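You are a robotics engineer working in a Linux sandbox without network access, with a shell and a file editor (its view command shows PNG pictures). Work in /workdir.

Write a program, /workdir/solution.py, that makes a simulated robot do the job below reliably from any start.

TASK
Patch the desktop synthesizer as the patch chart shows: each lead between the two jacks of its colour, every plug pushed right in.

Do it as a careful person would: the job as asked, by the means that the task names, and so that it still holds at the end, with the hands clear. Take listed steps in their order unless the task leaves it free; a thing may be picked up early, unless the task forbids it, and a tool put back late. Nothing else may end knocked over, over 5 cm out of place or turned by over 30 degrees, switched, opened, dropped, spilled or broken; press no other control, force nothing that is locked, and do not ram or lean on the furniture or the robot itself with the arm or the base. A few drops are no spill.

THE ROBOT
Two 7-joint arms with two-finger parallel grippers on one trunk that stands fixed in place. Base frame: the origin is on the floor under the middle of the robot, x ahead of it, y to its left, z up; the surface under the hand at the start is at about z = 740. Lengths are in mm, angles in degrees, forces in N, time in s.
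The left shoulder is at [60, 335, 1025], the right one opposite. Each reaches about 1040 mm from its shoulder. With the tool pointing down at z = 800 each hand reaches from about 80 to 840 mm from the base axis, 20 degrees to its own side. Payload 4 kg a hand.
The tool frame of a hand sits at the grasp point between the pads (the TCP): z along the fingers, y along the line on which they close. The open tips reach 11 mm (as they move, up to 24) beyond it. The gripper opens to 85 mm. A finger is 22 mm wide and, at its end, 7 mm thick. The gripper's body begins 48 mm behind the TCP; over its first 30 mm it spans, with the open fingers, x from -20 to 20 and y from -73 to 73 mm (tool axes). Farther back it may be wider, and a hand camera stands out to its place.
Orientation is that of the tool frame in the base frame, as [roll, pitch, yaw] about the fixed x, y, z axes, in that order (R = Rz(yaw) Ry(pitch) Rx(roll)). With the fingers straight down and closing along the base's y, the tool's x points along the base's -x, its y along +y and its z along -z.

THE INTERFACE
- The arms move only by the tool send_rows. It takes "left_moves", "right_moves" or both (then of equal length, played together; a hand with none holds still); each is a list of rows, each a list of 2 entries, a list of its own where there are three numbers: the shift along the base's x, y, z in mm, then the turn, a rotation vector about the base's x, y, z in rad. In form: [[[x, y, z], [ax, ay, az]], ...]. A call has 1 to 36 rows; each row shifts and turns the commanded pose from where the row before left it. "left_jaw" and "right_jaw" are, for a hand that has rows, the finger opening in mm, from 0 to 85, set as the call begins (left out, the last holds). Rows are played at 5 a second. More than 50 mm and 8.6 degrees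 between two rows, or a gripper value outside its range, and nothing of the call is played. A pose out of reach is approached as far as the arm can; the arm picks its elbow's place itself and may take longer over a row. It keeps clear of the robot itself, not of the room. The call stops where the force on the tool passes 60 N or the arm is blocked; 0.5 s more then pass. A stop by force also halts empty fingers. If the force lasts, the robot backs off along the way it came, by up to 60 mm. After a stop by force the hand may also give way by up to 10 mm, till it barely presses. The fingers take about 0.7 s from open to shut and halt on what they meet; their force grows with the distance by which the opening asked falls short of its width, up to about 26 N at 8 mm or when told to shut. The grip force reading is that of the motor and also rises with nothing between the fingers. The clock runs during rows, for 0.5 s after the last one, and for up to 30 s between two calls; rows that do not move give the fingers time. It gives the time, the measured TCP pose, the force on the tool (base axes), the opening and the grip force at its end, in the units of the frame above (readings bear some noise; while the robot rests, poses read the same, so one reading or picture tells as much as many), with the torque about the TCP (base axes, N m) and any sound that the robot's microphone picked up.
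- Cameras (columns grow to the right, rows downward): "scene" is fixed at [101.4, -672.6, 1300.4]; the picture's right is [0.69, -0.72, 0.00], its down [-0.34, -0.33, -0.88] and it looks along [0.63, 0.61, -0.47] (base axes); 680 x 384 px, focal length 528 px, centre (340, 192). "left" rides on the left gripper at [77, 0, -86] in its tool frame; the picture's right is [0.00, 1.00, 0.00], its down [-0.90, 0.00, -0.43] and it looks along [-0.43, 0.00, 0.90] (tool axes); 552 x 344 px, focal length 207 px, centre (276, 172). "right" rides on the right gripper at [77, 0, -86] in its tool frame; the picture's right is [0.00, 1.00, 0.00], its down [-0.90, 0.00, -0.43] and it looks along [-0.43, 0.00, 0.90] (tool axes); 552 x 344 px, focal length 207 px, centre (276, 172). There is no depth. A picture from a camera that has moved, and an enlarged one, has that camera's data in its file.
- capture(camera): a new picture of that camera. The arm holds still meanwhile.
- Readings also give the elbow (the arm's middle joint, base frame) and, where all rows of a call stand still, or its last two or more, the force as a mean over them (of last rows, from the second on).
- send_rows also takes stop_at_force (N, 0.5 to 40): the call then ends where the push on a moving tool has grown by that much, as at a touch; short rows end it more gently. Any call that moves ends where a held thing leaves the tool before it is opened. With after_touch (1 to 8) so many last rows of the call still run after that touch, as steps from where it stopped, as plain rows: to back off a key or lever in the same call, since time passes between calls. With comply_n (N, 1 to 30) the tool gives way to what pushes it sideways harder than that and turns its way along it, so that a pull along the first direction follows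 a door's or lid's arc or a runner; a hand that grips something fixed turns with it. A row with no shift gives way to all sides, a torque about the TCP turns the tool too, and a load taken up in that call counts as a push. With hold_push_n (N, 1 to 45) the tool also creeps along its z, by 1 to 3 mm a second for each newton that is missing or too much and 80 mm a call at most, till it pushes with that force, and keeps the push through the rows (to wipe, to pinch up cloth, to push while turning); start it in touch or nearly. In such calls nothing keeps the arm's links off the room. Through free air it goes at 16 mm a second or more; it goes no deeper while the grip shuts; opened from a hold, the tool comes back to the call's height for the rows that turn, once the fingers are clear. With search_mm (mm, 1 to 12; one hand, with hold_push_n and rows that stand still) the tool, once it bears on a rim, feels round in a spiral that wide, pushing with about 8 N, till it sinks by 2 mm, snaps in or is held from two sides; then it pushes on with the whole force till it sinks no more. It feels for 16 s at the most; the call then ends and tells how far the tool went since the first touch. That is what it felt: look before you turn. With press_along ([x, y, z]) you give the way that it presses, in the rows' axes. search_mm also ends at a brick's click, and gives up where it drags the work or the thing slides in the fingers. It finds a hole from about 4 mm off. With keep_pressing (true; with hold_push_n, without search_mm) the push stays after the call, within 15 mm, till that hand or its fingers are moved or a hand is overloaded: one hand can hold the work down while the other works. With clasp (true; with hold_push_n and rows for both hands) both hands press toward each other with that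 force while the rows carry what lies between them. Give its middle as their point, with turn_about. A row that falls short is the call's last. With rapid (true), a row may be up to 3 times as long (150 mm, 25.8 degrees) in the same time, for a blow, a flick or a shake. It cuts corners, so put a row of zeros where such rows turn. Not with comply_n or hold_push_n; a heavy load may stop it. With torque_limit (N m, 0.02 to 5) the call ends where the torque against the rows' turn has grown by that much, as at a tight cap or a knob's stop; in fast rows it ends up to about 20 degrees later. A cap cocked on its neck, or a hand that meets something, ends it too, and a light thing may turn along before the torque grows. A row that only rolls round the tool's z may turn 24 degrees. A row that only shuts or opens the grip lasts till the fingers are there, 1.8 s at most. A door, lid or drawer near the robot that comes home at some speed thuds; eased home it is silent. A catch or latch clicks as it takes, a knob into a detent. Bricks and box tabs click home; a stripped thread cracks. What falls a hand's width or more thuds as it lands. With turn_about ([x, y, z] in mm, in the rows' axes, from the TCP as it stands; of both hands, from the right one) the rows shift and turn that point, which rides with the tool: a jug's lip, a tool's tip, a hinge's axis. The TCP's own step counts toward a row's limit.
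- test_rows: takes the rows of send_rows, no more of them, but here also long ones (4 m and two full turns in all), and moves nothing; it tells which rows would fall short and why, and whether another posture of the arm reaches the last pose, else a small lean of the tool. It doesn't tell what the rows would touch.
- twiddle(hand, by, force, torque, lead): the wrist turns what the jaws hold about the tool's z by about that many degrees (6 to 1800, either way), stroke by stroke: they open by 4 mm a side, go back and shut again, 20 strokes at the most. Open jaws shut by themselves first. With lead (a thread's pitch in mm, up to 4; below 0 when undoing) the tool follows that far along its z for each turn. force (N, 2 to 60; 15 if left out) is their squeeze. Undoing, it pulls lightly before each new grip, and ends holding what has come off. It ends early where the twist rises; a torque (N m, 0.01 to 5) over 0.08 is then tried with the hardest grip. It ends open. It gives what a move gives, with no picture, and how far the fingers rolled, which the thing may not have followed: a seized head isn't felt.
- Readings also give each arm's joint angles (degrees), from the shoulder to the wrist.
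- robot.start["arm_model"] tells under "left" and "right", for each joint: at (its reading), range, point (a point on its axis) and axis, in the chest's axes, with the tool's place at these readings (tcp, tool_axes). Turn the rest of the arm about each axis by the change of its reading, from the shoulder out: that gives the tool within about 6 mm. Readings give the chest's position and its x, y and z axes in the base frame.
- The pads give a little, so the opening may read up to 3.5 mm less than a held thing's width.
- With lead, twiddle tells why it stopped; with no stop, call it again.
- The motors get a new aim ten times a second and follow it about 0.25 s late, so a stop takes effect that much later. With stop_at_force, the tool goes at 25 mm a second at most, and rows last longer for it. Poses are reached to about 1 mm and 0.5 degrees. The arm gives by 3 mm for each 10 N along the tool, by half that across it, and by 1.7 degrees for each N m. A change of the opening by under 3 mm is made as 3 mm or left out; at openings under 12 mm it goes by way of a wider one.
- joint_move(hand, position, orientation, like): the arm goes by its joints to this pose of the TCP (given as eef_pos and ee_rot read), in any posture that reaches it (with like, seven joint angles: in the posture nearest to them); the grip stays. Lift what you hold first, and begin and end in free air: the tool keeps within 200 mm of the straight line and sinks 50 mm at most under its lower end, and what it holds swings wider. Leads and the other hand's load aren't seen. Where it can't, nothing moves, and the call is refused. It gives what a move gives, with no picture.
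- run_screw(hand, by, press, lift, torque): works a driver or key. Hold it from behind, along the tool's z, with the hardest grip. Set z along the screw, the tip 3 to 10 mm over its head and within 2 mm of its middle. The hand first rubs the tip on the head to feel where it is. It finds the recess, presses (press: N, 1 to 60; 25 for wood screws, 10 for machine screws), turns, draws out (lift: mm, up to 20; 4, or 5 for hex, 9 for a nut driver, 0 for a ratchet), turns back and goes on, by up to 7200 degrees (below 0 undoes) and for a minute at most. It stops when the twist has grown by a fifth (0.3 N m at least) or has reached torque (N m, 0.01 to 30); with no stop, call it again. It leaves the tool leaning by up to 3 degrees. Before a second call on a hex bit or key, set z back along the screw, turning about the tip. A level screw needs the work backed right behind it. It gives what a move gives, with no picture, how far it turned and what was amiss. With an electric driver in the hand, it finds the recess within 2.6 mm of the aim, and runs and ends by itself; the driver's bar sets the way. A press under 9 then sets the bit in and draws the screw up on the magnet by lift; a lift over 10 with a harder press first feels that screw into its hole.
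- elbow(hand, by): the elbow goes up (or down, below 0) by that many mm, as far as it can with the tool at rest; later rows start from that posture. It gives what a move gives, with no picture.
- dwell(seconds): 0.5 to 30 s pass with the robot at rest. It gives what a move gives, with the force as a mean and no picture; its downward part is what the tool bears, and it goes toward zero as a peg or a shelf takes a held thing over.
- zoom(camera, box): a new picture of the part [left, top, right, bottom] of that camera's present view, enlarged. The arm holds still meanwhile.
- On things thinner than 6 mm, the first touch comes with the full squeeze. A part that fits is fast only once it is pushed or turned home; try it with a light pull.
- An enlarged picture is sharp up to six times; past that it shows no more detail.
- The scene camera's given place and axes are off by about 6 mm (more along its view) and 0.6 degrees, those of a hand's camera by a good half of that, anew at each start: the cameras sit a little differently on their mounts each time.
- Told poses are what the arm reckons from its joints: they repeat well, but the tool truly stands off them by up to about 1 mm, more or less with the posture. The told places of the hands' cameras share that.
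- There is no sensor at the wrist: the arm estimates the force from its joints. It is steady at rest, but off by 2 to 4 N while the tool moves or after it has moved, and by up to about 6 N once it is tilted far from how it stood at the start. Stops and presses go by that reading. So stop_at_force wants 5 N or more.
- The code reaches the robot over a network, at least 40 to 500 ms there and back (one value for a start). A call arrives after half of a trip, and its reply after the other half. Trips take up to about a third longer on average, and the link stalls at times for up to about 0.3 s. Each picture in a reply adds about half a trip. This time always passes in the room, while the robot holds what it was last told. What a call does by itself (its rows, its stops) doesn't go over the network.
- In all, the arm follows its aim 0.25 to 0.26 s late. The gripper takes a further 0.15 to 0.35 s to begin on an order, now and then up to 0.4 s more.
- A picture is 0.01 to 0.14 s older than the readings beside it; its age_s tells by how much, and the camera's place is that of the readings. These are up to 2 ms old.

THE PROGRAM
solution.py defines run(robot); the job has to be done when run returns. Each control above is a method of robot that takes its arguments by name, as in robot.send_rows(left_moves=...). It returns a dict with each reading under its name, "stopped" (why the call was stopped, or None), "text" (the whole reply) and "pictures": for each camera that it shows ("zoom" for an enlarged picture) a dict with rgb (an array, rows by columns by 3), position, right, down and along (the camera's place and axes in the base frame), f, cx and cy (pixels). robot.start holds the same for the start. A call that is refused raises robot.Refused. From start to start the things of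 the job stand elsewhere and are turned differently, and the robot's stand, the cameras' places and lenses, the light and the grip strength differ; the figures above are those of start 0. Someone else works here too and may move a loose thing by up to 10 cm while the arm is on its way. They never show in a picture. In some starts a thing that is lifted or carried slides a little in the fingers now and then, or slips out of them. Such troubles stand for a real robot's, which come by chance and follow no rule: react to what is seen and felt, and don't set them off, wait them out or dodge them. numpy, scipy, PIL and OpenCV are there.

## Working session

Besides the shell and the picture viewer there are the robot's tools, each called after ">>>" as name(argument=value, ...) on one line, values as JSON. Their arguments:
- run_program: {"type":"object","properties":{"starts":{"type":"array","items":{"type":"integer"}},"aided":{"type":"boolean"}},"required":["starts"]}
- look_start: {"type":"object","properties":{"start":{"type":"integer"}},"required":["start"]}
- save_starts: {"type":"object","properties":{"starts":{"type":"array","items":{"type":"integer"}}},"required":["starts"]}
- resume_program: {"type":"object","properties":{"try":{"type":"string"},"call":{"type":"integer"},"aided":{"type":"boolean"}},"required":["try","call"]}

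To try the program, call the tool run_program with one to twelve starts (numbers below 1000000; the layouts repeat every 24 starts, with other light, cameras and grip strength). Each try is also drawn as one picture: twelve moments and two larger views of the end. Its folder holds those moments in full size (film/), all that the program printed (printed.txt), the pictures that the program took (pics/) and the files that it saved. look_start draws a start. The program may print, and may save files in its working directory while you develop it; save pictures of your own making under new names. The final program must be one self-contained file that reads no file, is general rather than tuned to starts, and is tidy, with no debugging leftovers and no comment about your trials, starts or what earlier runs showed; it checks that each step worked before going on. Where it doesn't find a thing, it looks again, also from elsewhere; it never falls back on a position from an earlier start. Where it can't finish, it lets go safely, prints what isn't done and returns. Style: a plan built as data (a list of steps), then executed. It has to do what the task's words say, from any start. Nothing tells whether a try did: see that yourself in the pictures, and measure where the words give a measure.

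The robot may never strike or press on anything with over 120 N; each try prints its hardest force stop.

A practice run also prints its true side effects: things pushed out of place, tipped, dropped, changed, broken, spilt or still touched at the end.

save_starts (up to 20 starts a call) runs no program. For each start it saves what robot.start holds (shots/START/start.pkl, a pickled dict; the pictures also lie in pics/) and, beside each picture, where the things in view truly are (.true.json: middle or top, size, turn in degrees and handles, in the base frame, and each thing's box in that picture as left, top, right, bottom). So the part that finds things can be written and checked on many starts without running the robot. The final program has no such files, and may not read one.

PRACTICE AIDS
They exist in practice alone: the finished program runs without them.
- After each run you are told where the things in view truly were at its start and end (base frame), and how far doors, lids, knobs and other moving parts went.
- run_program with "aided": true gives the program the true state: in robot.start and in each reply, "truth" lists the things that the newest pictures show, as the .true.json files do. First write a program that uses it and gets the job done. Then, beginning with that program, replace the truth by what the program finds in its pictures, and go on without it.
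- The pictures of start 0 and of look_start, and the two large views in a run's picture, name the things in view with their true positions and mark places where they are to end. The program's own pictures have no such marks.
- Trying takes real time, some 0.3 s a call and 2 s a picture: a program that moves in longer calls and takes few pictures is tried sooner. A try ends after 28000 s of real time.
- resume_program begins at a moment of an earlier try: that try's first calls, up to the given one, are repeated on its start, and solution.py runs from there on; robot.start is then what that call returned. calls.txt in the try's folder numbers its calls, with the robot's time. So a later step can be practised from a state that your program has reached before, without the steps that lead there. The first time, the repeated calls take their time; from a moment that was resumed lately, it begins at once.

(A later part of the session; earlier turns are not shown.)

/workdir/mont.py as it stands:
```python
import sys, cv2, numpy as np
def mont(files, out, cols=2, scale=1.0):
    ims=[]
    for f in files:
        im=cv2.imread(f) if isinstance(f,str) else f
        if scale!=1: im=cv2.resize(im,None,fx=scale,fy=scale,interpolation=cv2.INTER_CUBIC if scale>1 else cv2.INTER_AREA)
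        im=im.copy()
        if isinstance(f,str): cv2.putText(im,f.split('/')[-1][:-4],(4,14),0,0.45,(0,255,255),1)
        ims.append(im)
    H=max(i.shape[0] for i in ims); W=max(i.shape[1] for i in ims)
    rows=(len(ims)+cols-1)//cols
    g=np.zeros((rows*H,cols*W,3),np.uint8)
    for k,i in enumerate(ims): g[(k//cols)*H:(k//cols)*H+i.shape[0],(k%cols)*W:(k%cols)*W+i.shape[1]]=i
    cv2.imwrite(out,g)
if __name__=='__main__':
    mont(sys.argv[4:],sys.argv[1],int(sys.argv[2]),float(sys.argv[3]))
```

```bash
cd /workdir; ls; wc -l s0_dev.py s1_vision.py s2_arms.py s3_job.py; cat s2_arms.py
```

```text
build.py
d11.py
dump11.py
dv.py
e1.py
exp12.py
lg.sh
lib0.py
mont.py
pics
runs
s0_dev.py
s1_vision.py
s2_arms.py
s3_job.py
shots
solution.py
start0
t1.py
t10.py
t11.py
t12.py
t13.py
t14.py
t3.py
t4.py
t5.py
t6.py
t7.py
t8.py
t9.py
util.py
v
vis1.py
vis2.py
vis3.py
   57 s0_dev.py
  375 s1_vision.py
  155 s2_arms.py
  294 s3_job.py
  881 total
# ---------------------------------------------------------------- the arms

SIDE = {'left': 1, 'right': -1}
OTHER = {'left': 'right', 'right': 'left'}
SHOULDER = {hand: np.array([60., 335. * side, 1025.]) for hand, side in SIDE.items()}
POSTURE = [-10, 35, -50, 95, 45, 55, 130]
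WRIST_BEHIND_TCP, LONGEST_REACH = 309.5, 712.0
CAMERA = np.array([77., 0., -86.])
CAMERA_AXES = np.array([[0, -.903, -.429], [1, 0, 0], [0, -.429, .903]])
STILL = [[0, 0, 0], [0, 0, 0]]

# A plug is held aslant of the fingers, so that its cable clears the palm and its pin the fingertips.
SLANT = 35.0
PIN_WAY = np.array([np.sin(np.radians(SLANT)), 0, np.cos(np.radians(SLANT))])
BESIDE_PIN = np.array([PIN_WAY[2], 0, -PIN_WAY[0]])
FINGER_CORNER = np.array([-11., 0., 24.])
PICKED_AT = FINGER_CORNER + 5.0 * BESIDE_PIN + 4.5 * PIN_WAY
CAUGHT_AT = -11.5 * BESIDE_PIN + 18.5 * PIN_WAY


class Trouble(Exception):
    """A step did not work out."""


def tool_axes(z, x):
    z = unit(z)
    x = unit(x - z * (x @ z))
    return np.stack([x, np.cross(z, x), z], 1)


def leaning(azimuth, lean=SLANT):
    """Fingers down, leaning so that they point toward the azimuth, the camera underneath."""
    lean = np.radians(lean)
    return tool_axes(heading(azimuth) * np.sin(lean) - UP * np.cos(lean), -UP)


def scooping(azimuth, dip=SLANT):
    """Fingers toward the azimuth and dipping by so much, the camera on top."""
    dip = np.radians(dip)
    return tool_axes(heading(azimuth) * np.cos(dip) - UP * np.sin(dip), UP)


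def between(first, second, share):
    """Axes part of the way from one to the other: the fingers swing straight while the tool rolls about them."""
    swing = Rotation.align_vectors([second[:, 2]], [first[:, 2]])[0]
    roll = Rotation.from_matrix(first.T @ swing.as_matrix().T @ second)
    swing, roll = (Rotation.from_rotvec(share * turn.as_rotvec()).as_matrix() for turn in (swing, roll))
    return swing @ first @ roll


def stretch(hand, position, axes):
    """Distance from the shoulder to the wrist at this pose of the tool."""
    return np.linalg.norm(position - WRIST_BEHIND_TCP * axes[:, 2] - SHOULDER[hand])


def within_reach(hand, position, axes):
    """The pose, drawn level toward the shoulder as far as the arm's reach asks."""
    arm = position - WRIST_BEHIND_TCP * axes[:, 2] - SHOULDER[hand]
    level, room = arm * [1, 1, 0], np.sqrt(max(LONGEST_REACH ** 2 - arm[2] ** 2, 0))
    return position - max(0, np.linalg.norm(level) - room) * unit(level), axes


class Arms:
    """Moves the hands and takes their pictures."""

    def __init__(self, robot):
        self.robot, self.reading = robot, robot.start
        self.mount = {hand: np.zeros(6) for hand in SIDE}
        self.lens = {hand: robot.start['pictures'].get(hand) for hand in SIDE}

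    def pose(self, hand):
        return (np.array(self.reading[hand + '_eef_pos']),
                Rotation.from_euler('xyz', self.reading[hand + '_ee_rot'], degrees=True).as_matrix())

    def width(self, hand):
        return self.reading[hand + '_width']

    def send(self, rows, jaws=None, **options):
        options.update({hand + '_moves': moves for hand, moves in rows.items()})
        options.update({hand + '_jaw': width for hand, width in (jaws or {}).items()})
        self.reading = self.robot.send_rows(**options)
        report(self.reading, rows)  #dev

    def grip(self, hand, width):
        self.send({hand: [STILL]}, {hand: width})

    def wait(self, seconds):
        self.reading = self.robot.dwell(seconds=seconds)

    def rows_through(self, ways, speed, easing):
        """Rows that take the hands through their poses together, averaged over so many rows."""
        ways = {hand: [self.pose(hand), *way] for hand, way in ways.items()}
        places = {hand: np.array([p for p, _ in way], float) for hand, way in ways.items()}
        turns = {hand: Rotation.from_matrix([axes for _, axes in way]) for hand, way in ways.items()}
        legs = [np.linalg.norm(np.diff(p, axis=0), axis=1) / speed for p in places.values()]
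        legs += [np.degrees((r[1:] * r[:-1].inv()).magnitude()) / 8.3 for r in turns.values()]
        knots = np.r_[0, np.cumsum(np.max(legs, 0) + 1e-6)]
        times = np.pad(np.linspace(0, knots[-1], int(np.ceil(knots[-1])) + 1), easing - 1, 'edge')
        windows = np.lib.stride_tricks.sliding_window_view(times, easing)
        rows = {}
        for hand in ways:
            shifts = np.diff([np.interp(windows, knots, p).mean(1) for p in places[hand].T]).T
            axes = Rotation.concatenate([Slerp(knots, turns[hand])(window).mean() for window in windows])
            rows[hand] = np.stack([shifts, (axes[1:] * axes[:-1].inv()).as_rotvec()], 1).tolist()
        return rows

    def move(self, ways, speed=48., easing=3, jaws=None, **options):
        """Takes each hand through its list of (position, axes); tells whether all arrived."""
        rows = self.rows_through(ways, speed, easing)
        for first in range(0, len(next(iter(rows.values()))), 36):
            self.send({hand: moves[first:first + 36] for hand, moves in rows.items()}, jaws, **options)
            if self.reading['stopped']:
                return False
        return all(self.is_at(hand, *way[-1]) for hand, way in ways.items())

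    def heard(self, sound):
        return any(line.startswith('heard') and sound in line for line in self.reading['text'].splitlines())

    def is_wound_up(self, hand):
        return np.abs(np.subtract(self.reading[hand + '_joint angles'], POSTURE)).max() > 100

    def is_at(self, hand, position, axes):
        here, turned = self.pose(hand)
        return np.linalg.norm(here - position) < 4 and Rotation.from_matrix(turned @ axes.T).magnitude() < 0.05

    def unwind(self, hand, position, axes):
        """Goes to a pose in free air by the joints, into the usual posture."""
        try:
            self.reading = self.robot.joint_move(
                hand=hand, position=list(map(float, position)), like=POSTURE,
                orientation=Rotation.from_matrix(axes).as_euler('xyz', degrees=True).tolist())
            report(self.reading, [hand], 'unwind')  #dev
        except self.robot.Refused:
            note('unwind refused')  #dev
            self.move({hand: [(position, axes)]})

    def look(self, hand, point=None, size=None):
        """A picture from a hand: the whole view, or enlarged to so many mm about a point."""
        if point is None:
            reply = self.robot.capture(camera=hand)
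            picture = reply['pictures'][hand]
        else:
            position, axes = self.pose(hand)
            lens = self.lens[hand]
            middle = np.array([lens['cx'], lens['cy']])
            q = ((point - position) @ axes - CAMERA) @ CAMERA_AXES
            depth = max(q[2], 1.)
            half = middle * np.clip(lens['f'] * size / depth / 2 / middle[1], 1 / 6, 1)
            pixel = np.clip(middle + lens['f'] * q[:2] / depth, half, 2 * middle - half)
            reply = self.robot.zoom(camera=hand, box=[int(v) for v in (*(pixel - half), *(pixel + half))])
            picture = reply['pictures']['zoom']
        keep(picture, hand, self, reply)  #dev
        return View(picture, hand, self.pose(hand), self.mount[hand])
```

```bash
cd /workdir; cat s3_job.py; cat s0_dev.py; cat build.py; cat lg.sh
```

```text
# ---------------------------------------------------------------- the job

class Job:
    """What is known of the scene, and the steps of the plan."""

    def __init__(self, robot):
        self.arms = Arms(robot)
        self.centre, self.yaw = None, 0.
        self.patch, self.paper = {}, {}
        self.lying = {}
        self.held = {}
        self.seated = set()

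    @property
    def jacks(self):
        return self.centre + JACKS @ about_z(self.yaw).T

    @property
    def board(self):
        return self.centre[2] - PANEL_OVER_BOARD

    def near_synth(self, x, y, z):
        return self.centre + about_z(self.yaw) @ [x, y, z]

    def rest(self, hand):
        return np.array([540., 0.6 * self.centre[1] + 270 * SIDE[hand], self.centre[2] + 220]), leaning(0, 25)

    def over_leads(self, side):
        return self.near_synth(-20, 345 * side, 130), scooping(-72 * side, 55)

    def maps(self, views, colour):
        return [(view, colour_map(view, colour, self.paper[view.hand])) for view in views]

    def both(self, pose_of, **options):
        return self.arms.move({hand: [pose_of(side)] for hand, side in SIDE.items()}, **options)

    # ---- looking the scene over

    def find_synth(self):
        arms = self.arms
        for hand, side in SIDE.items():
            if arms.is_wound_up(hand):
                arms.unwind(hand, [500, 60 + 270 * side, 1080], leaning(0, 15))
        for x, spread, z in ((560, 200, 1020), (600, 130, 1100), (520, 280, 1100)):
            self.both(lambda side: ([x, 60 + spread * side, z], leaning(0, 15)), jaws={'left': 85, 'right': 85})
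            pose = find_panel([arms.look(hand) for hand in SIDE])
            if pose:
                self.centre, self.yaw = pose
                return
        raise Trouble('the synthesizer was not found')

    def read_the_chart(self):
        readings = []
        for x, y, z, size in ((-70, 130, 300, 400), (-50, 100, 280, 480), (-90, 170, 330, 560)):
            self.both(lambda side: (self.near_synth(x, y * side, z), leaning(-10 * side, 45)))
            for hand in SIDE:
                found = read_chart(self.arms.look(hand, self.near_synth(265, 0, 80), size))
                if found:
                    readings.append(found[0])
                    self.paper[hand] = found[1]
            note('chart', readings, self.paper)  #dev
            if readings and len(self.paper) == 2 and readings.count(readings[-1]) >= 2:
                self.patch = readings[-1]
                return
        raise Trouble('the chart could not be read')

    def measure_jacks(self):
        arms = self.arms

        def pictures(pose_of, size):
            self.both(pose_of)
            return [arms.look(hand, self.near_synth(-35, 70 * side, 0), size) for hand, side in SIDE.items()]

        for shift in (0, -20, 20):
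            arms.mount = {hand: np.zeros(6) for hand in SIDE}
            views = pictures(lambda side: (self.near_synth(shift - 60, 110 * side, 100), leaning(0, 12)), 170)
            pose = find_jack_rows(views, self.centre, self.yaw)
            if not pose:
                continue
            views += pictures(lambda side: (self.near_synth(shift - 90, 100 * side, 95), leaning(-25 * side)), 150)
            views += pictures(lambda side: (self.near_synth(shift - 40, 190 * side, 130), scooping(-75 * side, 60)), 200)
            self.both(self.over_leads)
            fingers = [arms.look(hand, arms.pose(hand)[0] + 8 * arms.pose(hand)[1][:, 0], 80) for hand in SIDE]
            fit = adjust(views, fingers, *pose)
            if fit:
                self.centre, self.yaw, arms.mount = fit
                return
        raise Trouble('the jacks were not found')

    def find_leads(self):
        self.both(self.over_leads)
        found = {colour: [] for colour in self.patch}
        for hand, side in SIDE.items():
            middle = self.near_synth(0, 280 * side, RADIUS - PANEL_OVER_BOARD)
            view = self.arms.look(hand, middle, 240)
            for colour in found:
                found[colour] += [plug for plug in lying_plugs(self.maps([view], colour), middle, 210, 130)
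                                  if not self.on_synth(plug.centre)]
        self.lying = {colour: sorted(plugs, key=lambda p: -p.score)[:2] for colour, plugs in found.items()}
        note('lying', {c: [(p.centre.round(), round(p.score, 2)) for p in found[c]] for c in found})  #dev
        self.arms.move({hand: [self.rest(hand)] for hand in SIDE})

    def on_synth(self, point):
        x, y, _ = (point - self.centre) @ about_z(self.yaw)
        return abs(x) < 125 and abs(y) < 200

    # ---- taking a lead in both hands

    def scoop_pose(self, hand, plug):
        """The grasp of a lying plug, the tool turned as far as the arm's reach asks."""
        for turn in range(0, 46, 3):
            azimuth = bearing(plug.axis) + turn * SIDE[hand]
            axes = scooping(azimuth)
            position = plug.centre - UP - axes @ PICKED_AT
            if stretch(hand, position, axes) < LONGEST_REACH:
                break
        return position, axes, azimuth

    def pick(self, colour):
        arms = self.arms
        plug = min(self.lying.pop(colour), key=lambda p: p.centre[0])
        hand = 'left' if plug.centre[1] > self.centre[1] else 'right'
        side = SIDE[hand]
        position, axes, azimuth = self.scoop_pose(hand, plug)
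        hover = position - 55 * axes[:, 2] + 15 * UP
        arms.move({hand: [(np.array([560, position[1], self.board + 240]), scooping(-50 * side, 45)),
                          within_reach(hand, hover + 60 * UP, axes), (hover, axes)]}, jaws={hand: 30})
        seen = lying_plugs(self.maps([arms.look(hand, plug.centre, 90)], colour), plug.centre, 25, 25)
        note('pick', colour, plug, seen)  #dev
        if not seen:
            raise Trouble(f'the {colour} plug is no longer where it was seen')
        plug = min(seen, key=lambda p: np.linalg.norm(p.centre - plug.centre))
        position, axes, azimuth = self.scoop_pose(hand, plug)
        arms.move({hand: [(position + 18 * UP, axes), (position - 0.3 * UP, axes)]}, 12, 2)
        arms.grip(hand, 0)
        if not self.holds_plug(hand):
            raise Trouble(f'the {colour} plug was not gripped')
        self.held[hand] = Plug(PICKED_AT, PIN_WAY, 0)
        back, upright = -40 * plug.axis, leaning(-15 * side)
        lift = [(position + 70 * UP, axes),
                (position + 140 * UP + back / 2, between(axes, upright, 0.2)),
                (position + 220 * UP + back, between(axes, upright, 0.45)),
                (position + 300 * UP + back, between(axes, upright, 0.7)),
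                (position + 390 * UP + back, upright),
                (np.array([560, position[1], self.board + 460]), leaning(-25 * side))]
        arms.move({hand: [within_reach(hand, *pose) for pose in lift] + [self.hang_pose(hand)]}, easing=5)

    def holds_plug(self, hand):
        return 9 < self.arms.width(hand) < 14

    def check_grips(self, colour):
        if not all(map(self.holds_plug, self.held)):
            raise Trouble(f'a {colour} plug slipped from the fingers')

    def hang_point(self, hand):
        return np.array([self.centre[0] - 130, np.clip(self.centre[1] + 100 * SIDE[hand], -250, 250), self.centre[2] + 130])

    def hang_pose(self, hand):
        azimuth = -38 * SIDE[hand]
        return self.hang_point(hand) - 66 * heading(azimuth) + 285 * UP, leaning(azimuth)

    def watch_hanging(self, colour, guess):
        """The plug that dangles near the guess, once it has stopped swinging."""
        last = None
        for _ in range(10):
            self.arms.wait(0.5 if last else 2.5)
            self.check_grips(colour)
            plug = hanging_plug(self.maps([self.arms.look(hand, guess, 150) for hand in SIDE], colour), guess)
            note('hanging', colour, plug, 'off', plug.centre - guess)  #dev
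            if plug.score > 0.35 and last and np.linalg.norm(plug.centre - last.centre) < 2:
                return plug
            last = plug if plug.score > 0.35 else None
        raise Trouble(f'the hanging {colour} plug was not seen at rest')

    def catch(self, colour):
        arms = self.arms
        holder, = self.held
        hand = OTHER[holder]
        guess = self.hang_point(holder)
        azimuth = -62 * SIDE[hand]
        axes = leaning(azimuth)
        arms.move({hand: [(guess - axes @ CAUGHT_AT - 95 * heading(azimuth) + 100 * UP, axes)]}, jaws={hand: 46})
        plug = self.watch_hanging(colour, guess)
        position = plug.centre - axes @ CAUGHT_AT
        arms.move({hand: [(position - 45 * heading(azimuth) + 10 * UP, axes), (position, axes)]}, 25)
        arms.grip(hand, 0)
        if not self.holds_plug(hand):
            raise Trouble(f'the hanging {colour} plug was not caught')
        position, axes = arms.pose(hand)
        self.held[hand] = Plug((plug.centre - position) @ axes * [1, 0, 1], unit(plug.axis @ axes * [1, 0, 1]), 0)

    def examine(self, colour):
        arms = self.arms
        y = np.mean([arms.pose(hand)[0][1] for hand in SIDE])
        self.both(lambda side: (np.array([self.centre[0] - 100, y + 60 * side, self.centre[2] + 240]), leaning(-45 * side)), easing=5)
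        self.check_grips(colour)
        for hand in SIDE:  #dev
            for camera in (hand, OTHER[hand]):  #dev
                arms.look(camera, arms.pose(hand)[0] + arms.pose(hand)[1] @ self.held[hand].centre, 70)  #dev
            note('held', hand, self.held[hand])  #dev

    # ---- plugging in

    def over(self, hand, jack, offset):
        """Pose that holds the plug upright with its tip at an offset from a jack."""
        held = self.held[hand]
        tip = held.centre + TO_TIP * held.axis
        for turn in range(20, 51, 5):
            axes = leaning(-turn * SIDE[hand], np.degrees(np.arctan2(held.axis[0], held.axis[2])))
            if stretch(hand, self.jacks[jack] - axes @ tip, axes) < 690:
                break
        return self.jacks[jack] + offset - axes @ tip, axes

    def depth(self, hand, jack):
        position, axes = self.arms.pose(hand)
        held = self.held[hand]
        return (self.jacks[jack] - position - axes @ (held.centre + TO_TIP * held.axis))[2]

    def plug_in(self, colour):
        arms = self.arms
        jack = dict(zip(SIDE, sorted(self.patch[colour], key=lambda n: n % 10)))
        first, second = sorted(SIDE, key=jack.get)
        apart = self.jacks[jack[second]] - self.jacks[jack[first]]
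        aside = np.array([0, SIDE[second] * max(0, 170 - abs(apart[1])), 0])
        waiting = aside + UP * np.sqrt(max(215 ** 2 - np.sum((apart + aside) ** 2), 60 ** 2))
        arms.move({first: [self.over(first, jack[first], offset) for offset in ([-20, 0, 210], 130 * UP, 8 * UP)],
                   second: [self.over(second, jack[second], offset) for offset in
                            (aside + [-30, 0, 210], aside + 180 * UP, waiting)]}, 36)
        self.insert(first, jack[first], colour)
        behind = next((b for b in (60, 45, 30, 15) if stretch(second, *self.over(second, jack[second], [b, 0, 70])) < LONGEST_REACH), 0)
        arms.move({second: [self.over(second, jack[second], offset) for offset in
                            (aside / 2 + [behind, 0, 130], [behind, 0, 70], [0, 0, 50], [0, 0, 8])]}, 28, 2)
        self.insert(second, jack[second], colour)

    def insert(self, hand, jack, colour):
        arms = self.arms
        self.check_grips(colour)
        arms.look(hand, self.jacks[jack] + 15 * UP, 90)  #dev
        arms.move({hand: [self.over(hand, jack, -22 * UP)]}, 3, 1, stop_at_force=8)
        depth = self.depth(hand, jack)
        note('touched', colour, hand, jack, depth)  #dev
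        if depth < 5:
            arms.send({hand: [STILL] * 6}, hold_push_n=9, search_mm=6, press_along=[0, 0, -1])
            note('searched', colour, hand, jack, self.depth(hand, jack))  #dev
        snapped = arms.heard('snap')
        for force in (22, 32):
            if not snapped and self.depth(hand, jack) > 3:
                arms.send({hand: [STILL] * 10}, hold_push_n=force, press_along=[0, 0, -1])
                snapped = arms.heard('snap')
                note('pushed', colour, hand, jack, force, self.depth(hand, jack), snapped)  #dev
        end = self.depth(hand, jack)  #dev
        arms.grip(hand, 24)
        del self.held[hand]
        position, axes = arms.pose(hand)
        back = position - 45 * axes[:, 2]
        arms.move({hand: [(back, axes)]}, 25, 2)
        view = arms.look(hand, self.jacks[jack] + 15 * UP, 90)
        plug = fit_plug(self.maps([view], colour), self.jacks[jack] + 14 * UP, -UP, [3 * UP, axes[:, 1]], [])
        note('standing', plug.centre - self.jacks[jack], plug.score)  #dev
        say(colour[:2] + hand[0], round(depth), round(end), force * snapped, round(plug.centre[2] - self.centre[2]))  #dev
        self.seated.add(jack)
        arms.move({hand: [(back + 150 * UP, axes), self.rest(hand)]}, 42)

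    def plan(self):
        """The steps that remain, as (action, arguments); leads are taken from the back to the front."""
        steps = []
        depth_of = {colour: min(p.centre[0] for p in plugs) for colour, plugs in self.lying.items() if plugs}
        for colour in sorted(depth_of, key=lambda c: -depth_of[c]):
            steps += [(action, colour) for action in ('pick', 'catch', 'examine', 'plug_in')]
        return steps


SURVEY = [('find_synth',), ('read_the_chart',), ('measure_jacks',), ('find_leads',)]


def execute(job, plan):
    for k, (action, *arguments) in enumerate(plan):
        checkpoint(job, plan[k:])  #dev
        getattr(job, action)(*arguments)


def run(robot):
    robot = Counted(robot)  #dev
    job = Job(robot)
    try:
        execute(job, resumed(job) or SURVEY)
        execute(job, job.plan())
    except Trouble as trouble:
        print('Not done:', trouble)
    if not job.held:  #dev
        job.both(lambda side: (job.near_synth(-90, 120 * side, 200), leaning(0, 15)))  #dev
    for hand in SIDE:  #dev
        job.arms.look(hand, job.centre, 300)  #dev
    finish()  #dev


import pickle, time, builtins
np.set_printoptions(precision=2, suppress=True, linewidth=250)
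_LOG = open('log.txt', 'w', buffering=1); _T0 = time.time(); _PICS = []; _SAY = []; _STEP = ['']
def note(*a):
    if a and isinstance(a[0], str) and a[0] == '=====': _STEP[0] = ' '.join(map(str, a[1:]))
    builtins.print(*a, file=_LOG)
def say(*a): _SAY.append(' '.join(map(str, a))); note('SAY', *a)
def report(r, hands, tag=''):
    extra = [l for l in r['text'].split('\n') if l and not l.startswith(('left_', 'right_', 'time', 'chest', 'left joints', 'right joints'))]
    for h in hands:
        note(' ', tag, 't', r['time'], h[0], r[h + '_eef_pos'], r[h + '_ee_rot'], 'F', r[h + '_force'], 'w', r[h + '_width'], 'q', [round(q) for q in r[h + '_joint angles']])
    if r['stopped'] or extra: note('   !!', r['stopped'], extra)
def keep(picture, hand, arms, reply):
    meta = {k: v for k, v in picture.items() if k != 'rgb'}
    _PICS.append(dict(pic=meta, png=cv2.imencode('.png', picture['rgb'])[1], hand=hand, mount=arms.mount[hand].copy(), step=_STEP[0],
                      poses={h: arms.pose(h) for h in SIDE}, widths={h: arms.width(h) for h in SIDE}, truth=reply.get('truth'), time=reply.get('time')))
    with open('views.pkl', 'ab') as f: pickle.dump(_PICS.pop(), f)
    keep.n = getattr(keep, 'n', -1) + 1
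    note('  pic', keep.n, hand, 'real', round(time.time() - _T0))
def finish():
    builtins.print(' | '.join(_SAY)[-700:], 'real', round(time.time() - _T0))

RESUME = None
class Counted:
    def __init__(self, robot): self._r = robot; self.n = 0; self.start = robot.start; self.Refused = robot.Refused
    def __getattr__(self, name):
        f = getattr(self._r, name)
        def call(**k):
            self.n += 1
            return f(**k)
        return call
def checkpoint(job, plan):
    note('=====', *plan[0]); note('call', job.arms.robot.n)
    state = {k: v for k, v in job.__dict__.items() if k != 'arms'}
    def plain(x):
        if isinstance(x, Plug): return ('Plug', *x)
        if isinstance(x, dict): return {k: plain(v) for k, v in x.items()}
        if isinstance(x, list): return [plain(v) for v in x]
        return x
    lens = {h: {k: l[k] for k in ('f', 'cx', 'cy')} for h, l in job.arms.lens.items()}
    with open('states.pkl', 'ab') as f: pickle.dump((job.arms.robot.n, plain(state), job.arms.mount, lens, plan), f)
def resumed(job):
    if not RESUME: return None
    def back(x):
        if isinstance(x, tuple) and x and isinstance(x[0], str) and x[0] == 'Plug': return Plug(*x[1:])
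        if isinstance(x, dict): return {k: back(v) for k, v in x.items()}
        if isinstance(x, list): return [back(v) for v in x]
        return x
    with open(f'/workdir/runs/{RESUME[0]}/states.pkl', 'rb') as f:
        while True:
            n, state, mount, lens, plan = pickle.load(f)
            if n == RESUME[1]: break
    job.__dict__.update(back(state)); job.arms.mount = mount; job.arms.lens = lens; job.arms.robot.n = n
    job.arms.wait(0.5)
    return plan
import sys,re
src=''.join(open(f).read() for f in ('s1_vision.py','s2_arms.py','s3_job.py'))
if len(sys.argv)>1 and sys.argv[1]=='final':
    src=''.join(l for l in src.splitlines(True) if not l.rstrip().endswith('#dev'))
else:
    src+=open('s0_dev.py').read()
    if len(sys.argv)>1: src+=open(sys.argv[1]).read()
compile(src,'solution.py','exec'); open('solution.py','w').write(src); print(len(src.splitlines()),'lines')
#!/bin/bash
cat runs/$1*/log.txt | cut -c1-130 | sed 's/ q \[.*//' | tr '\n' ' ' | sed 's/   t /\nt /g;s/#####/\n#####/g;s/  */ /g'
```

```bash
cd /workdir; cat s1_vision.py; cat dv.py; cat t13.py; cat e1.py
```

```text
"""Patches the desktop synthesizer as its patch chart shows.

One hand lifts a lead by a plug, the other catches the plug that dangles, and each
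pushes its plug into the jack that the chart marks with the lead's colour.
Lengths are in mm, angles in degrees, forces in N.
"""
from collections import namedtuple

import cv2
import numpy as np
from scipy.optimize import least_squares
from scipy.spatial.transform import Rotation, Slerp

UP = np.array([0., 0., 1.])

# The synthesizer: jacks about its middle, front row first, each row from the left.
JACKS = np.array([[x, 157.5 - 35 * column, 0] for x in (-60, -12) for column in range(10)])
PANEL_OVER_BOARD = 46.0
PANEL_GUESS = np.array([700., 80., 800.])

# A plug, measured from the middle of its body.
RADIUS, HALF_BODY, PIN = 6.0, 12.0, 14.0
TO_TIP = HALF_BODY + PIN

# The inner corner of an open fingertip on the camera's side, in the tool's axes.
OPEN_FINGERTIP = np.array([11., 41.4, 7.4])

# The chart: where it draws the jacks, on a sheet of 400 by 300, and its inks relative to the paper.
CHART_JACKS = np.array([[57.3 + 31.75 * column, v] for v in (178.5, 133) for column in range(10)])
INKS = {'white': (1.02, 1.04, 1.06), 'green': (.25, .68, .35), 'yellow': (1.01, .88, .22),
        'red': (.87, .26, .24), 'pink': (1.04, .64, .86), 'orange': (1.01, .56, .22),
        'purple': (.57, .34, .82), 'blue': (.24, .42, .89)}
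UNUSED_JACK = (.58, .59, .58)

Plug = namedtuple('Plug', 'centre axis score')


# ---------------------------------------------------------------- geometry

def unit(v):
    v = np.asarray(v, float)
    return v / np.linalg.norm(v, axis=-1, keepdims=True)


def ramp(x, low, high):
    return np.clip((x - low) / (high - low), 0, 1)


def about_z(angle):
    return Rotation.from_euler('z', angle, degrees=True).as_matrix()


def heading(angle):
    return about_z(angle)[:, 0]


def bearing(v):
    return float(np.degrees(np.arctan2(v[1], v[0])))


def grid(centre, yaw, half_x, half_y, step):
    """Level grid of points about a centre."""
    x, y = (np.arange(-round(h / step), round(h / step) + 1) * step for h in (half_x, half_y))
    local = np.stack(np.broadcast_arrays(x[:, None], y[None, :], 0.), -1)
    return np.asarray(centre) + local @ about_z(yaw).T


class View:
    """A picture with its camera, corrected for how that sits on its mount."""

    def __init__(self, picture, hand, tool, error):
        self.rgb = picture['rgb'].astype(np.float32)
        self.hand, self.tool, self.f = hand, tool, picture['f']
        self.middle = np.array([picture['cx'], picture['cy']])
        self.told = (np.array(picture['position'], float),
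                     np.stack([picture['right'], picture['down'], picture['along']], 1))
        self.correct(error)

    def correct(self, error):
        eye, axes = self.told
        self.eye = eye + axes @ error[:3]
        self.axes = axes @ Rotation.from_rotvec(error[3:], degrees=True).as_matrix()

    def project(self, points):
        q = (np.asarray(points) - self.eye) @ self.axes
        return self.middle + self.f * q[..., :2] / np.maximum(q[..., 2:], 1e-3)

    def rays(self, pixels):
        q = (np.asarray(pixels) - self.middle) / self.f
        return unit(np.concatenate([q, np.ones_like(q[..., :1])], -1) @ self.axes.T)

    def sample(self, points, image=None):
        """The picture's values at these places; NaN outside it."""
        image = self.rgb if image is None else image
        pixels = np.clip(self.project(points) - 0.5, -9, 9999).astype(np.float32)
        count = pixels[..., 0].size
        block = np.resize(pixels, (-(-count // 1024), 1024, 2))
        values = cv2.remap(image, block, None, cv2.INTER_LINEAR, borderValue=(np.nan,) * 4)
        return values.reshape(-1, image.shape[2])[:count].reshape(*pixels.shape[:-1], -1)


# ---------------------------------------------------------------- the synthesizer

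def find_panel(views):
    """Rough middle and yaw of a dark panel between two red cheeks, or None."""
    best, pose = 1.3, None
    for yaw in range(-14, 15, 2):
        points = grid(PANEL_GUESS, yaw, 260, 480, 2.)
        red, dark = [], []
        for view in views:
            rgb = view.sample(points)
            light = rgb.sum(-1) + 10
            red.append(ramp(rgb[..., 0] / light, 0.45, 0.55))
            dark.append(ramp(light / np.nanpercentile(light, 90), 0.75, 0.6)
                        * ramp(np.ptp(rgb, axis=-1) / (rgb.max(-1) + 5), 0.5, 0.4))
        red, dark = (np.nan_to_num(np.fmax.reduce(np.array(m))) for m in (red, dark))
        cheek = cv2.blur(red, (4, 94)) - 0.5 * cv2.blur(red, (4, 120))
        score = 2 * np.minimum(np.roll(cheek, 92, 1), np.roll(cheek, -92, 1)) + cv2.blur(dark, (176, 94))
        if score.max() > best:
            best, pose = score.max(), (points[np.unravel_index(score.argmax(), score.shape)], yaw)
    return pose


def jack_response(view, points, step):
    """How much each point of a grid looks like a dark hole in a nut."""
    r = np.hypot(*np.mgrid[-8:8.01:step, -8:8.01:step])
    ring = (ramp(r, 1.5, 2.3) * (1 - 0.65 * ramp(r, 5.1, 5.9))).astype(np.float32)
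    grey = np.sqrt(view.sample(points).sum(-1))
    smooth = cv2.GaussianBlur(np.nan_to_num(grey), (0, 0), 0.5 / step)
    response = np.pad(cv2.matchTemplate(smooth, ring, cv2.TM_CCOEFF_NORMED), len(ring) // 2)
    response[cv2.dilate(np.isnan(grey).astype(np.uint8), np.ones_like(ring, np.uint8)) > 0] = 0
    return response


def find_jack_rows(views, centre, yaw):
    """Middle and yaw at which the rows of jacks fit the pictures, or None."""
    points = grid(centre, yaw, 110, 200, 0.5)
    response = np.max([jack_response(view, points, 0.5) for view in views], 0)
    response = np.clip(cv2.dilate(response, np.ones((7, 7), np.uint8)), 0, 1) ** 2
    dx, dy = np.mgrid[-25:25.1, -14:14.1]
    best, pose = 0.3, None
    for turn in np.arange(-4, 4.1, 0.5):
        jacks = JACKS @ about_z(turn).T
        i = np.rint((dx[..., None] + jacks[:, 0] + 110) * 2).astype(int)
        j = np.rint((dy[..., None] + jacks[:, 1] + 200) * 2).astype(int)
        score = cv2.blur(response[i, j].mean(-1), (3, 3))
        k = np.unravel_index(score.argmax(), score.shape)
        if score[k] > best:
            best, pose = score[k], (centre + about_z(yaw) @ [dx[k], dy[k], 0], yaw + turn)
    return pose


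def spot_jacks(view, jacks, within):
    """The empty jacks that show near where they are expected: {number: place}."""
    found = {}
    for number, jack in enumerate(jacks):
        if unit(view.eye - jack)[2] < 0.4:
            continue
        points = grid(jack, 0, 8 + within, 8 + within, 0.25)
        response = jack_response(view, points, 0.25)
        k = np.unravel_index(response.argmax(), response.shape)
        if response[k] > 0.72 and np.abs(points[k] - jack).max() < within - 0.5:
            found[number] = points[k]
    return found


def spot_fingertips(view):
    """Inner corners of the open fingertips, dark against the board: [(true place, pixel)]."""
    position, axes = view.tool
    light = cv2.GaussianBlur(view.rgb.max(-1), (0, 0), 0.7)[..., None]
    y, z = np.mgrid[-12:12:0.2, -12:12:0.2]
    shifts = np.stack([0 * y, y, z], -1).reshape(-1, 1, 3)
    found = []
    for side in (1, -1):
        corner = OPEN_FINGERTIP * [1, side, 1]
        steps = []
        for along, outward in ((np.outer([1, 1.5, 2], [0, side, 0]), [0, 0, 0.45]),
                               (np.outer([3, 6, 9, 12, 15], [-1, 0, 0]), [0, -0.45 * side, 0])):
            outer, inner = (np.nan_to_num(view.sample(position + (corner + along + shifts + way) @ axes.T, light)[..., 0])
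                            for way in (np.array(outward), -np.array(outward)))
            steps.append(((outer - inner) / (outer + inner + 20)).mean(-1))
        score = sum(steps) + np.minimum(*steps)
        if score.max() > 0.8:
            found.append((position + axes @ corner, view.project(position + axes @ (corner + shifts[score.argmax(), 0]))))
    return found


def adjust(views, finger_views, centre, yaw):
    """Fits the panel's pose and both cameras' mounting errors to the jacks and fingertips seen."""
    expected = centre + JACKS @ about_z(yaw).T
    seen = [spot_jacks(view, expected, 16) for view in views]
    if any(sum(len(s) >= 4 for v, s in zip(views, seen) if v.hand == hand) < 2 for hand in ('left', 'right')):
        return None
    pixels = [view.project(np.reshape(list(s.values()), (-1, 3))) for view, s in zip(views, seen)]
    tips = [(view, place, pixel) for view in finger_views for place, pixel in spot_fingertips(view)]

    def off(view, places, pixel):
        distance = np.linalg.norm(places - view.eye, axis=-1, keepdims=True)
        error = ((view.project(places) - pixel) * distance / view.f / 0.25).ravel()
        return error / (1 + (error / 3) ** 2) ** 0.25

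    def misfit(x):
        mount = {'left': x[4:10], 'right': x[10:16]}
        jacks = x[:3] + JACKS @ about_z(x[3]).T
        terms = [x[4:16] / np.tile([2.5] * 3 + [0.3] * 3, 2)]
        for view, numbers, pixel, slack in zip(views, seen, pixels, x[16:].reshape(-1, 6)):
            view.correct(mount[view.hand] + slack)
            terms += [slack / ([0.4] * 3 + [0.06] * 3), off(view, jacks[list(numbers)], pixel)]
        for view, place, pixel in tips:
            view.correct(mount[view.hand])
            terms.append(off(view, place, pixel))
        return np.concatenate(terms)

    x = least_squares(misfit, np.r_[centre, yaw, np.zeros(12 + 6 * len(views))]).x
    note('adjust', [len(s) for s in seen], len(tips), misfit(x)[-8:], x[:16], misfit(x).std())  #dev
    return (x[:3], x[3], {'left': x[4:10], 'right': x[10:16]}) if misfit(x).std() < 1.2 else None


# ---------------------------------------------------------------- the chart

def chart_corners(view):
    """Corners of the largest light sheet in a picture, top left to bottom right, or None."""
    light = cv2.threshold(cv2.GaussianBlur(view.rgb, (0, 0), 0.8).min(-1).astype(np.uint8), 0, 1, cv2.THRESH_OTSU)[1]
    for operation, size in ((cv2.MORPH_CLOSE, 5), (cv2.MORPH_OPEN, 25)):
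        light = cv2.morphologyEx(light, operation, cv2.getStructuringElement(cv2.MORPH_ELLIPSE, (size, size)))
    shapes = cv2.findContours(light, cv2.RETR_EXTERNAL, cv2.CHAIN_APPROX_SIMPLE)[0]
    hull = cv2.convexHull(max(shapes, key=cv2.contourArea)) if shapes else []
    if len(hull) < 5 or cv2.contourArea(hull) < 8000:
        return None
    corners = cv2.approxPolyN(hull.astype(np.float32), 4).reshape(-1, 2)
    if len(corners) != 4:
        return None
    rays = view.rays(corners + 0.5)
    downward = np.argsort(-rays[:, 2] / rays[:, 0])
    return corners[[k for edge in (downward[:2], downward[2:]) for k in sorted(edge, key=lambda k: -bearing(rays[k]))]]


def read_chart(view):
    """({colour: its two jacks}, the paper's colour), or None where the chart isn't clear."""
    corners = chart_corners(view)
    if corners is None:
        return None
    warp = cv2.getPerspectiveTransform(corners, np.float32([[0, 0], [400, 0], [0, 300], [400, 300]]))
    sheet = cv2.warpPerspective(view.rgb, warp, (400, 300))
    v, u = np.mgrid[:300, :400]
    terms = np.stack([np.ones_like(u), u, v, u * u, u * v, v * v], -1).astype(float)
    paper = margin = (abs(u - 200) > 168) | (abs(v - 120) > 94)
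    for _ in range(12):
        white = np.maximum(terms @ np.linalg.lstsq(terms[paper], sheet[paper], rcond=None)[0], 1)
        paper = margin & ((sheet / white).mean(-1) > 0.975) & ((sheet / white).min(-1) > 0.9)
    names, inks = [*INKS, None], np.array([*INKS.values(), UNUSED_JACK])
    distance = np.linalg.norm(cv2.blur(sheet / white, (7, 7))[:, :, None] - inks, axis=-1)
    share = np.tile(np.linspace(0, 1, 10), 2)[:, None]
    ends = np.stack(np.meshgrid(*[np.arange(-10, 11, 2)] * 4), -1).reshape(-1, 1, 4)
    u, v = np.rint(CHART_JACKS + ends[..., :2] * (1 - share) + ends[..., 2:] * share).astype(int).transpose(2, 0, 1)
    best = distance.min(-1)[v, u].mean(-1).argmin()
    patch = {}
    for number, marker in enumerate(distance[v[best], u[best]]):
        if marker.min() > 0.3:
            return None
        patch.setdefault(names[marker.argmin()], []).append(number)
    patch.pop(None, None)
    complete = patch and all(len(pair) == 2 for pair in patch.values())
    return (patch, np.median(white, (0, 1))) if complete else None


# ---------------------------------------------------------------- plugs

# Outline of a plug as (along the pin, across): body sides, strain relief, front rim, rear rim.
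SIDES = np.array([(s, k * r) for s, r in [(10, 6), (6, 6), (2, 6), (-2, 6), (-6, 6), (-10, 6), (-15, 3.7), (-18, 3.2)]
                  for k in (-1, 1)])
RIMS = np.array([(12, -4), (12, -1.5), (12, 1.5), (12, 4), (-12, -5.1), (-12, 5.1)])
CORE = np.array([(s, x) for s in (-9, -3, 3, 9) for x in (-3, 0, 3)])
PARTS = np.array([0, 1] * 6 + [3, 4] * 2 + [2] * 4 + [3, 4])[:, None] == np.arange(5)


def chroma(rgb):
    r, g, b = np.moveaxis(np.asarray(rgb), -1, 0)
    return ((r - g) / 2 ** .5 + 1j * (r + g - 2 * b) / 6 ** .5) / (r + g + b + 0.03)


def colour_map(view, colour, paper):
    """Per pixel: two chroma values, the lightness, and the likeness to a lead's colour."""
    rgb = cv2.GaussianBlur(view.rgb, (0, 0), 0.8) / paper
    tint, light = chroma(rgb), rgb.mean(-1)
    if colour == 'white':
        like = ramp(abs(tint), 0.075, 0.04) * ramp(light, 0.2, 0.45)
    else:
        q = tint / chroma(INKS[colour])
        like = ramp(abs(np.angle(q)), 0.40, 0.22) * ramp(abs(q), 0.38, 0.6) * ramp(rgb.max(-1), 0.03, 0.08)
    return np.dstack([tint.real, tint.imag, 0.12 * np.log(light + 0.05), like]).astype(np.float32)


def outline(eye, centre, axis, gap):
    """Points in a plug's body, just inside its outline and just outside, as seen from the eye."""
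    centre, axis = centre[..., None, :], axis[..., None, :]
    sight = unit(centre - eye)
    across = unit(np.cross(axis, sight))
    ahead, depth = np.cross(sight, across), np.cross(across, axis)
    depth = depth * np.sign(np.sum(depth * ahead, -1, keepdims=True))

    def place(table):
        return centre + table[:, :1] * axis + table[:, 1:] * across

    end = np.sign(RIMS[:, :1])
    edge = np.concatenate([place(SIDES), place(RIMS) + end * depth * np.sqrt(RADIUS ** 2 - RIMS[:, 1:] ** 2)], -2)
    outward = np.concatenate([np.sign(SIDES[:, 1:]) * across, end * ahead], -2)
    return place(CORE), edge - gap * outward, edge + gap * outward


def plug_score(maps, centre, axis, gap):
    """How well plugs at these poses explain the pictures, about 0.5 to 0.8 for a true one."""
    total = 0
    for view, image in maps:
        core, inner, outer = (view.sample(points, image) for points in outline(view.eye, centre, axis, gap))
        own = core[..., :3].mean(-2, keepdims=True)
        step = np.linalg.norm(outer[..., :3] - own, axis=-1) - np.linalg.norm(inner[..., :3] - own, axis=-1)
        parts = np.nan_to_num(step / (abs(step) + 0.04)) @ (PARTS / PARTS.sum(0))
        total = total + np.nan_to_num(core[..., 3]).mean(-1) * (0.6 * parts.mean(-1) + 0.4 * parts.min(-1))
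    return total / len(maps)


def fit_plug(maps, centre, axis, shifts, tilts):
    """Refines a plug's pose; shifts and tilts span how far off its centre and axis may be."""
    shifts, tilts = np.reshape(shifts, (-1, 3)), np.reshape(tilts, (-1, 3))
    rng, k = np.random.default_rng(0), len(shifts)
    mean = np.zeros(k + len(tilts))
    spread = np.eye(len(mean))
    for gap in np.geomspace(2.0, 0.6, 9):
        x = rng.multivariate_normal(mean, spread, 400)
        score = plug_score(maps, centre + x[:, :k] @ shifts, unit(axis + x[:, k:] @ tilts), gap)
        best = x[np.argsort(-score)[:40]]
        mean, spread = best.mean(0), 1.5 * np.cov(best.T).reshape(spread.shape) + 0.05 * spread
    centre, axis = centre + mean[:k] @ shifts, unit(axis + mean[k:] @ tilts)
    return Plug(centre, axis, float(plug_score(maps, centre, axis, 1.5)))


def lying_plugs(maps, centre, half_x, half_y):
    """Plugs that lie level at the height of this centre and near it, the clearest first."""
    view, image = maps[0]
    points = grid(centre, 0, half_x, half_y, 1.5)
    like = np.nan_to_num(view.sample(points, image)[..., 3])
    x, y = np.mgrid[-18:19, -18:19] * 1.5
    angles, responses = np.arange(0, 360, 15), []
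    for angle in angles:
        c, s, _ = heading(angle)
        along, across = x * c + y * s, abs(y * c - x * s)
        inside = (abs(along) < 12) & (across < 5.5) | (along <= -12) & (along > -22) & (across < 2.5)
        around = ((abs(along + 1) < 21) & (across < 11) & ~((abs(along) < 14) & (across < 7.5))
                  & ~((along < 0) & (across < 5)))
        responses.append(cv2.filter2D(like, -1, (inside / inside.sum() - around / around.sum()).astype(np.float32)))
    response, turn, found = np.max(responses, 0), np.argmax(responses, 0), []
    for _ in range(5):
        k = np.unravel_index(response.argmax(), response.shape)
        if response[k] < 0.3:
            break
        response[np.linalg.norm(points - points[k], axis=-1) < 11] = 0
        axis = heading(angles[turn[k]])
        plug = max((fit_plug(maps, points[k], way * axis, 2 * np.eye(3)[:2], 0.15 * np.cross(UP, axis))
                    for way in (1, -1)), key=lambda p: p.score)
        if plug.score > 0.3 and all(np.linalg.norm(plug.centre - p.centre) > 10 for p in found):
            found.append(plug)
    return sorted(found, key=lambda p: -p.score)


def hanging_plug(maps, guess):
    """The plug that hangs pin down near the guess."""
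    level, upright = np.arange(-68, 69, 4.), np.arange(-48, 49, 4.)
    points = guess + np.stack(np.meshgrid(level, level, upright), -1).reshape(-1, 3)
    like = sum(np.nan_to_num(view.sample(points, image)[:, 3]) for view, image in maps)
    points = points[np.argsort(-like)[:6000]]
    score = plug_score(maps, points, np.tile(-UP, (len(points), 1)), 3.)
    return fit_plug(maps, points[score.argmax()], -UP, 2.5 * np.eye(3), 0.06 * np.eye(3)[:2])


import os,sys,pickle,cv2,numpy as np
_d=os.getcwd(); os.chdir('/workdir/v'); sys.path.insert(0,'/workdir')
import solution as S
os.chdir(_d)
from mont import mont
def views(run):
    out=[]
    with open(f'/workdir/runs/{run}/views.pkl','rb') as f:
        while True:
            try: e=pickle.load(f)
            except EOFError: break
            pic=dict(e['pic'],rgb=cv2.imdecode(e['png'],1))
            v=S.View(pic,e['hand'],e['poses'][e['hand']],e['mount']); v.e=e; v.n=len(out); out.append(v)
    return out
def bgr(v,gain=1.0):
    im=np.clip(v.rgb[:,:,::-1]*gain,0,255).astype(np.uint8).copy(); cv2.putText(im,f"{v.n} {v.hand} {v.e['step']}",(4,14),0,0.5,(0,255,255),1); return im
def papers(V):
    return {v.hand:r[1] for v in V[2:8] for r in [S.read_chart(v)] if r}
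if __name__=='__main__':
    run,cols,scale=sys.argv[1],int(sys.argv[2]),float(sys.argv[3]); V=views(run)
    idx=[k for a in sys.argv[4:] for k in (range(*map(int,a.split(':'))) if ':' in a else [int(a)]) if k<len(V)]
    mont([bgr(V[k]) for k in idx],'/workdir/v/a.png',cols,scale)
import dv,numpy as np,sys,re
run=sys.argv[1]; cols=sys.argv[2].split(','); a,b=int(sys.argv[3]),int(sys.argv[4])
V=dv.views(run); last=None
for v in V[a:b]:
    s=[(t['name'][:2]+('L' if 'lead' in t['name'] else ''),*map(int,t['centre']),*([int(t['yaw'])] if 'plug' in t['name'] else [])) for t in v.e['truth'] if t['name'].split()[0] in cols]
    if s!=last: print(v.n,v.e['step'],' '.join(','.join(map(str,x)) for x in s))
    last=s

def run(robot):
    def tr(t):
        r=robot.zoom(camera='scene',box=[150,100,500,300])
        note(t,round(time.time()-_T0),' '.join(f"{t['name'][:2]}{t['centre'][0]:.0f},{t['centre'][1]:.0f}:{t['yaw']:.0f}" for t in r['truth'] if 'plug' in t['name']))
    for k in range(22):
        r=robot.dwell(seconds=2 if k<4 else 30); tr(r['time'])
        if 'heard' in r['text']: note('HEARD')
```

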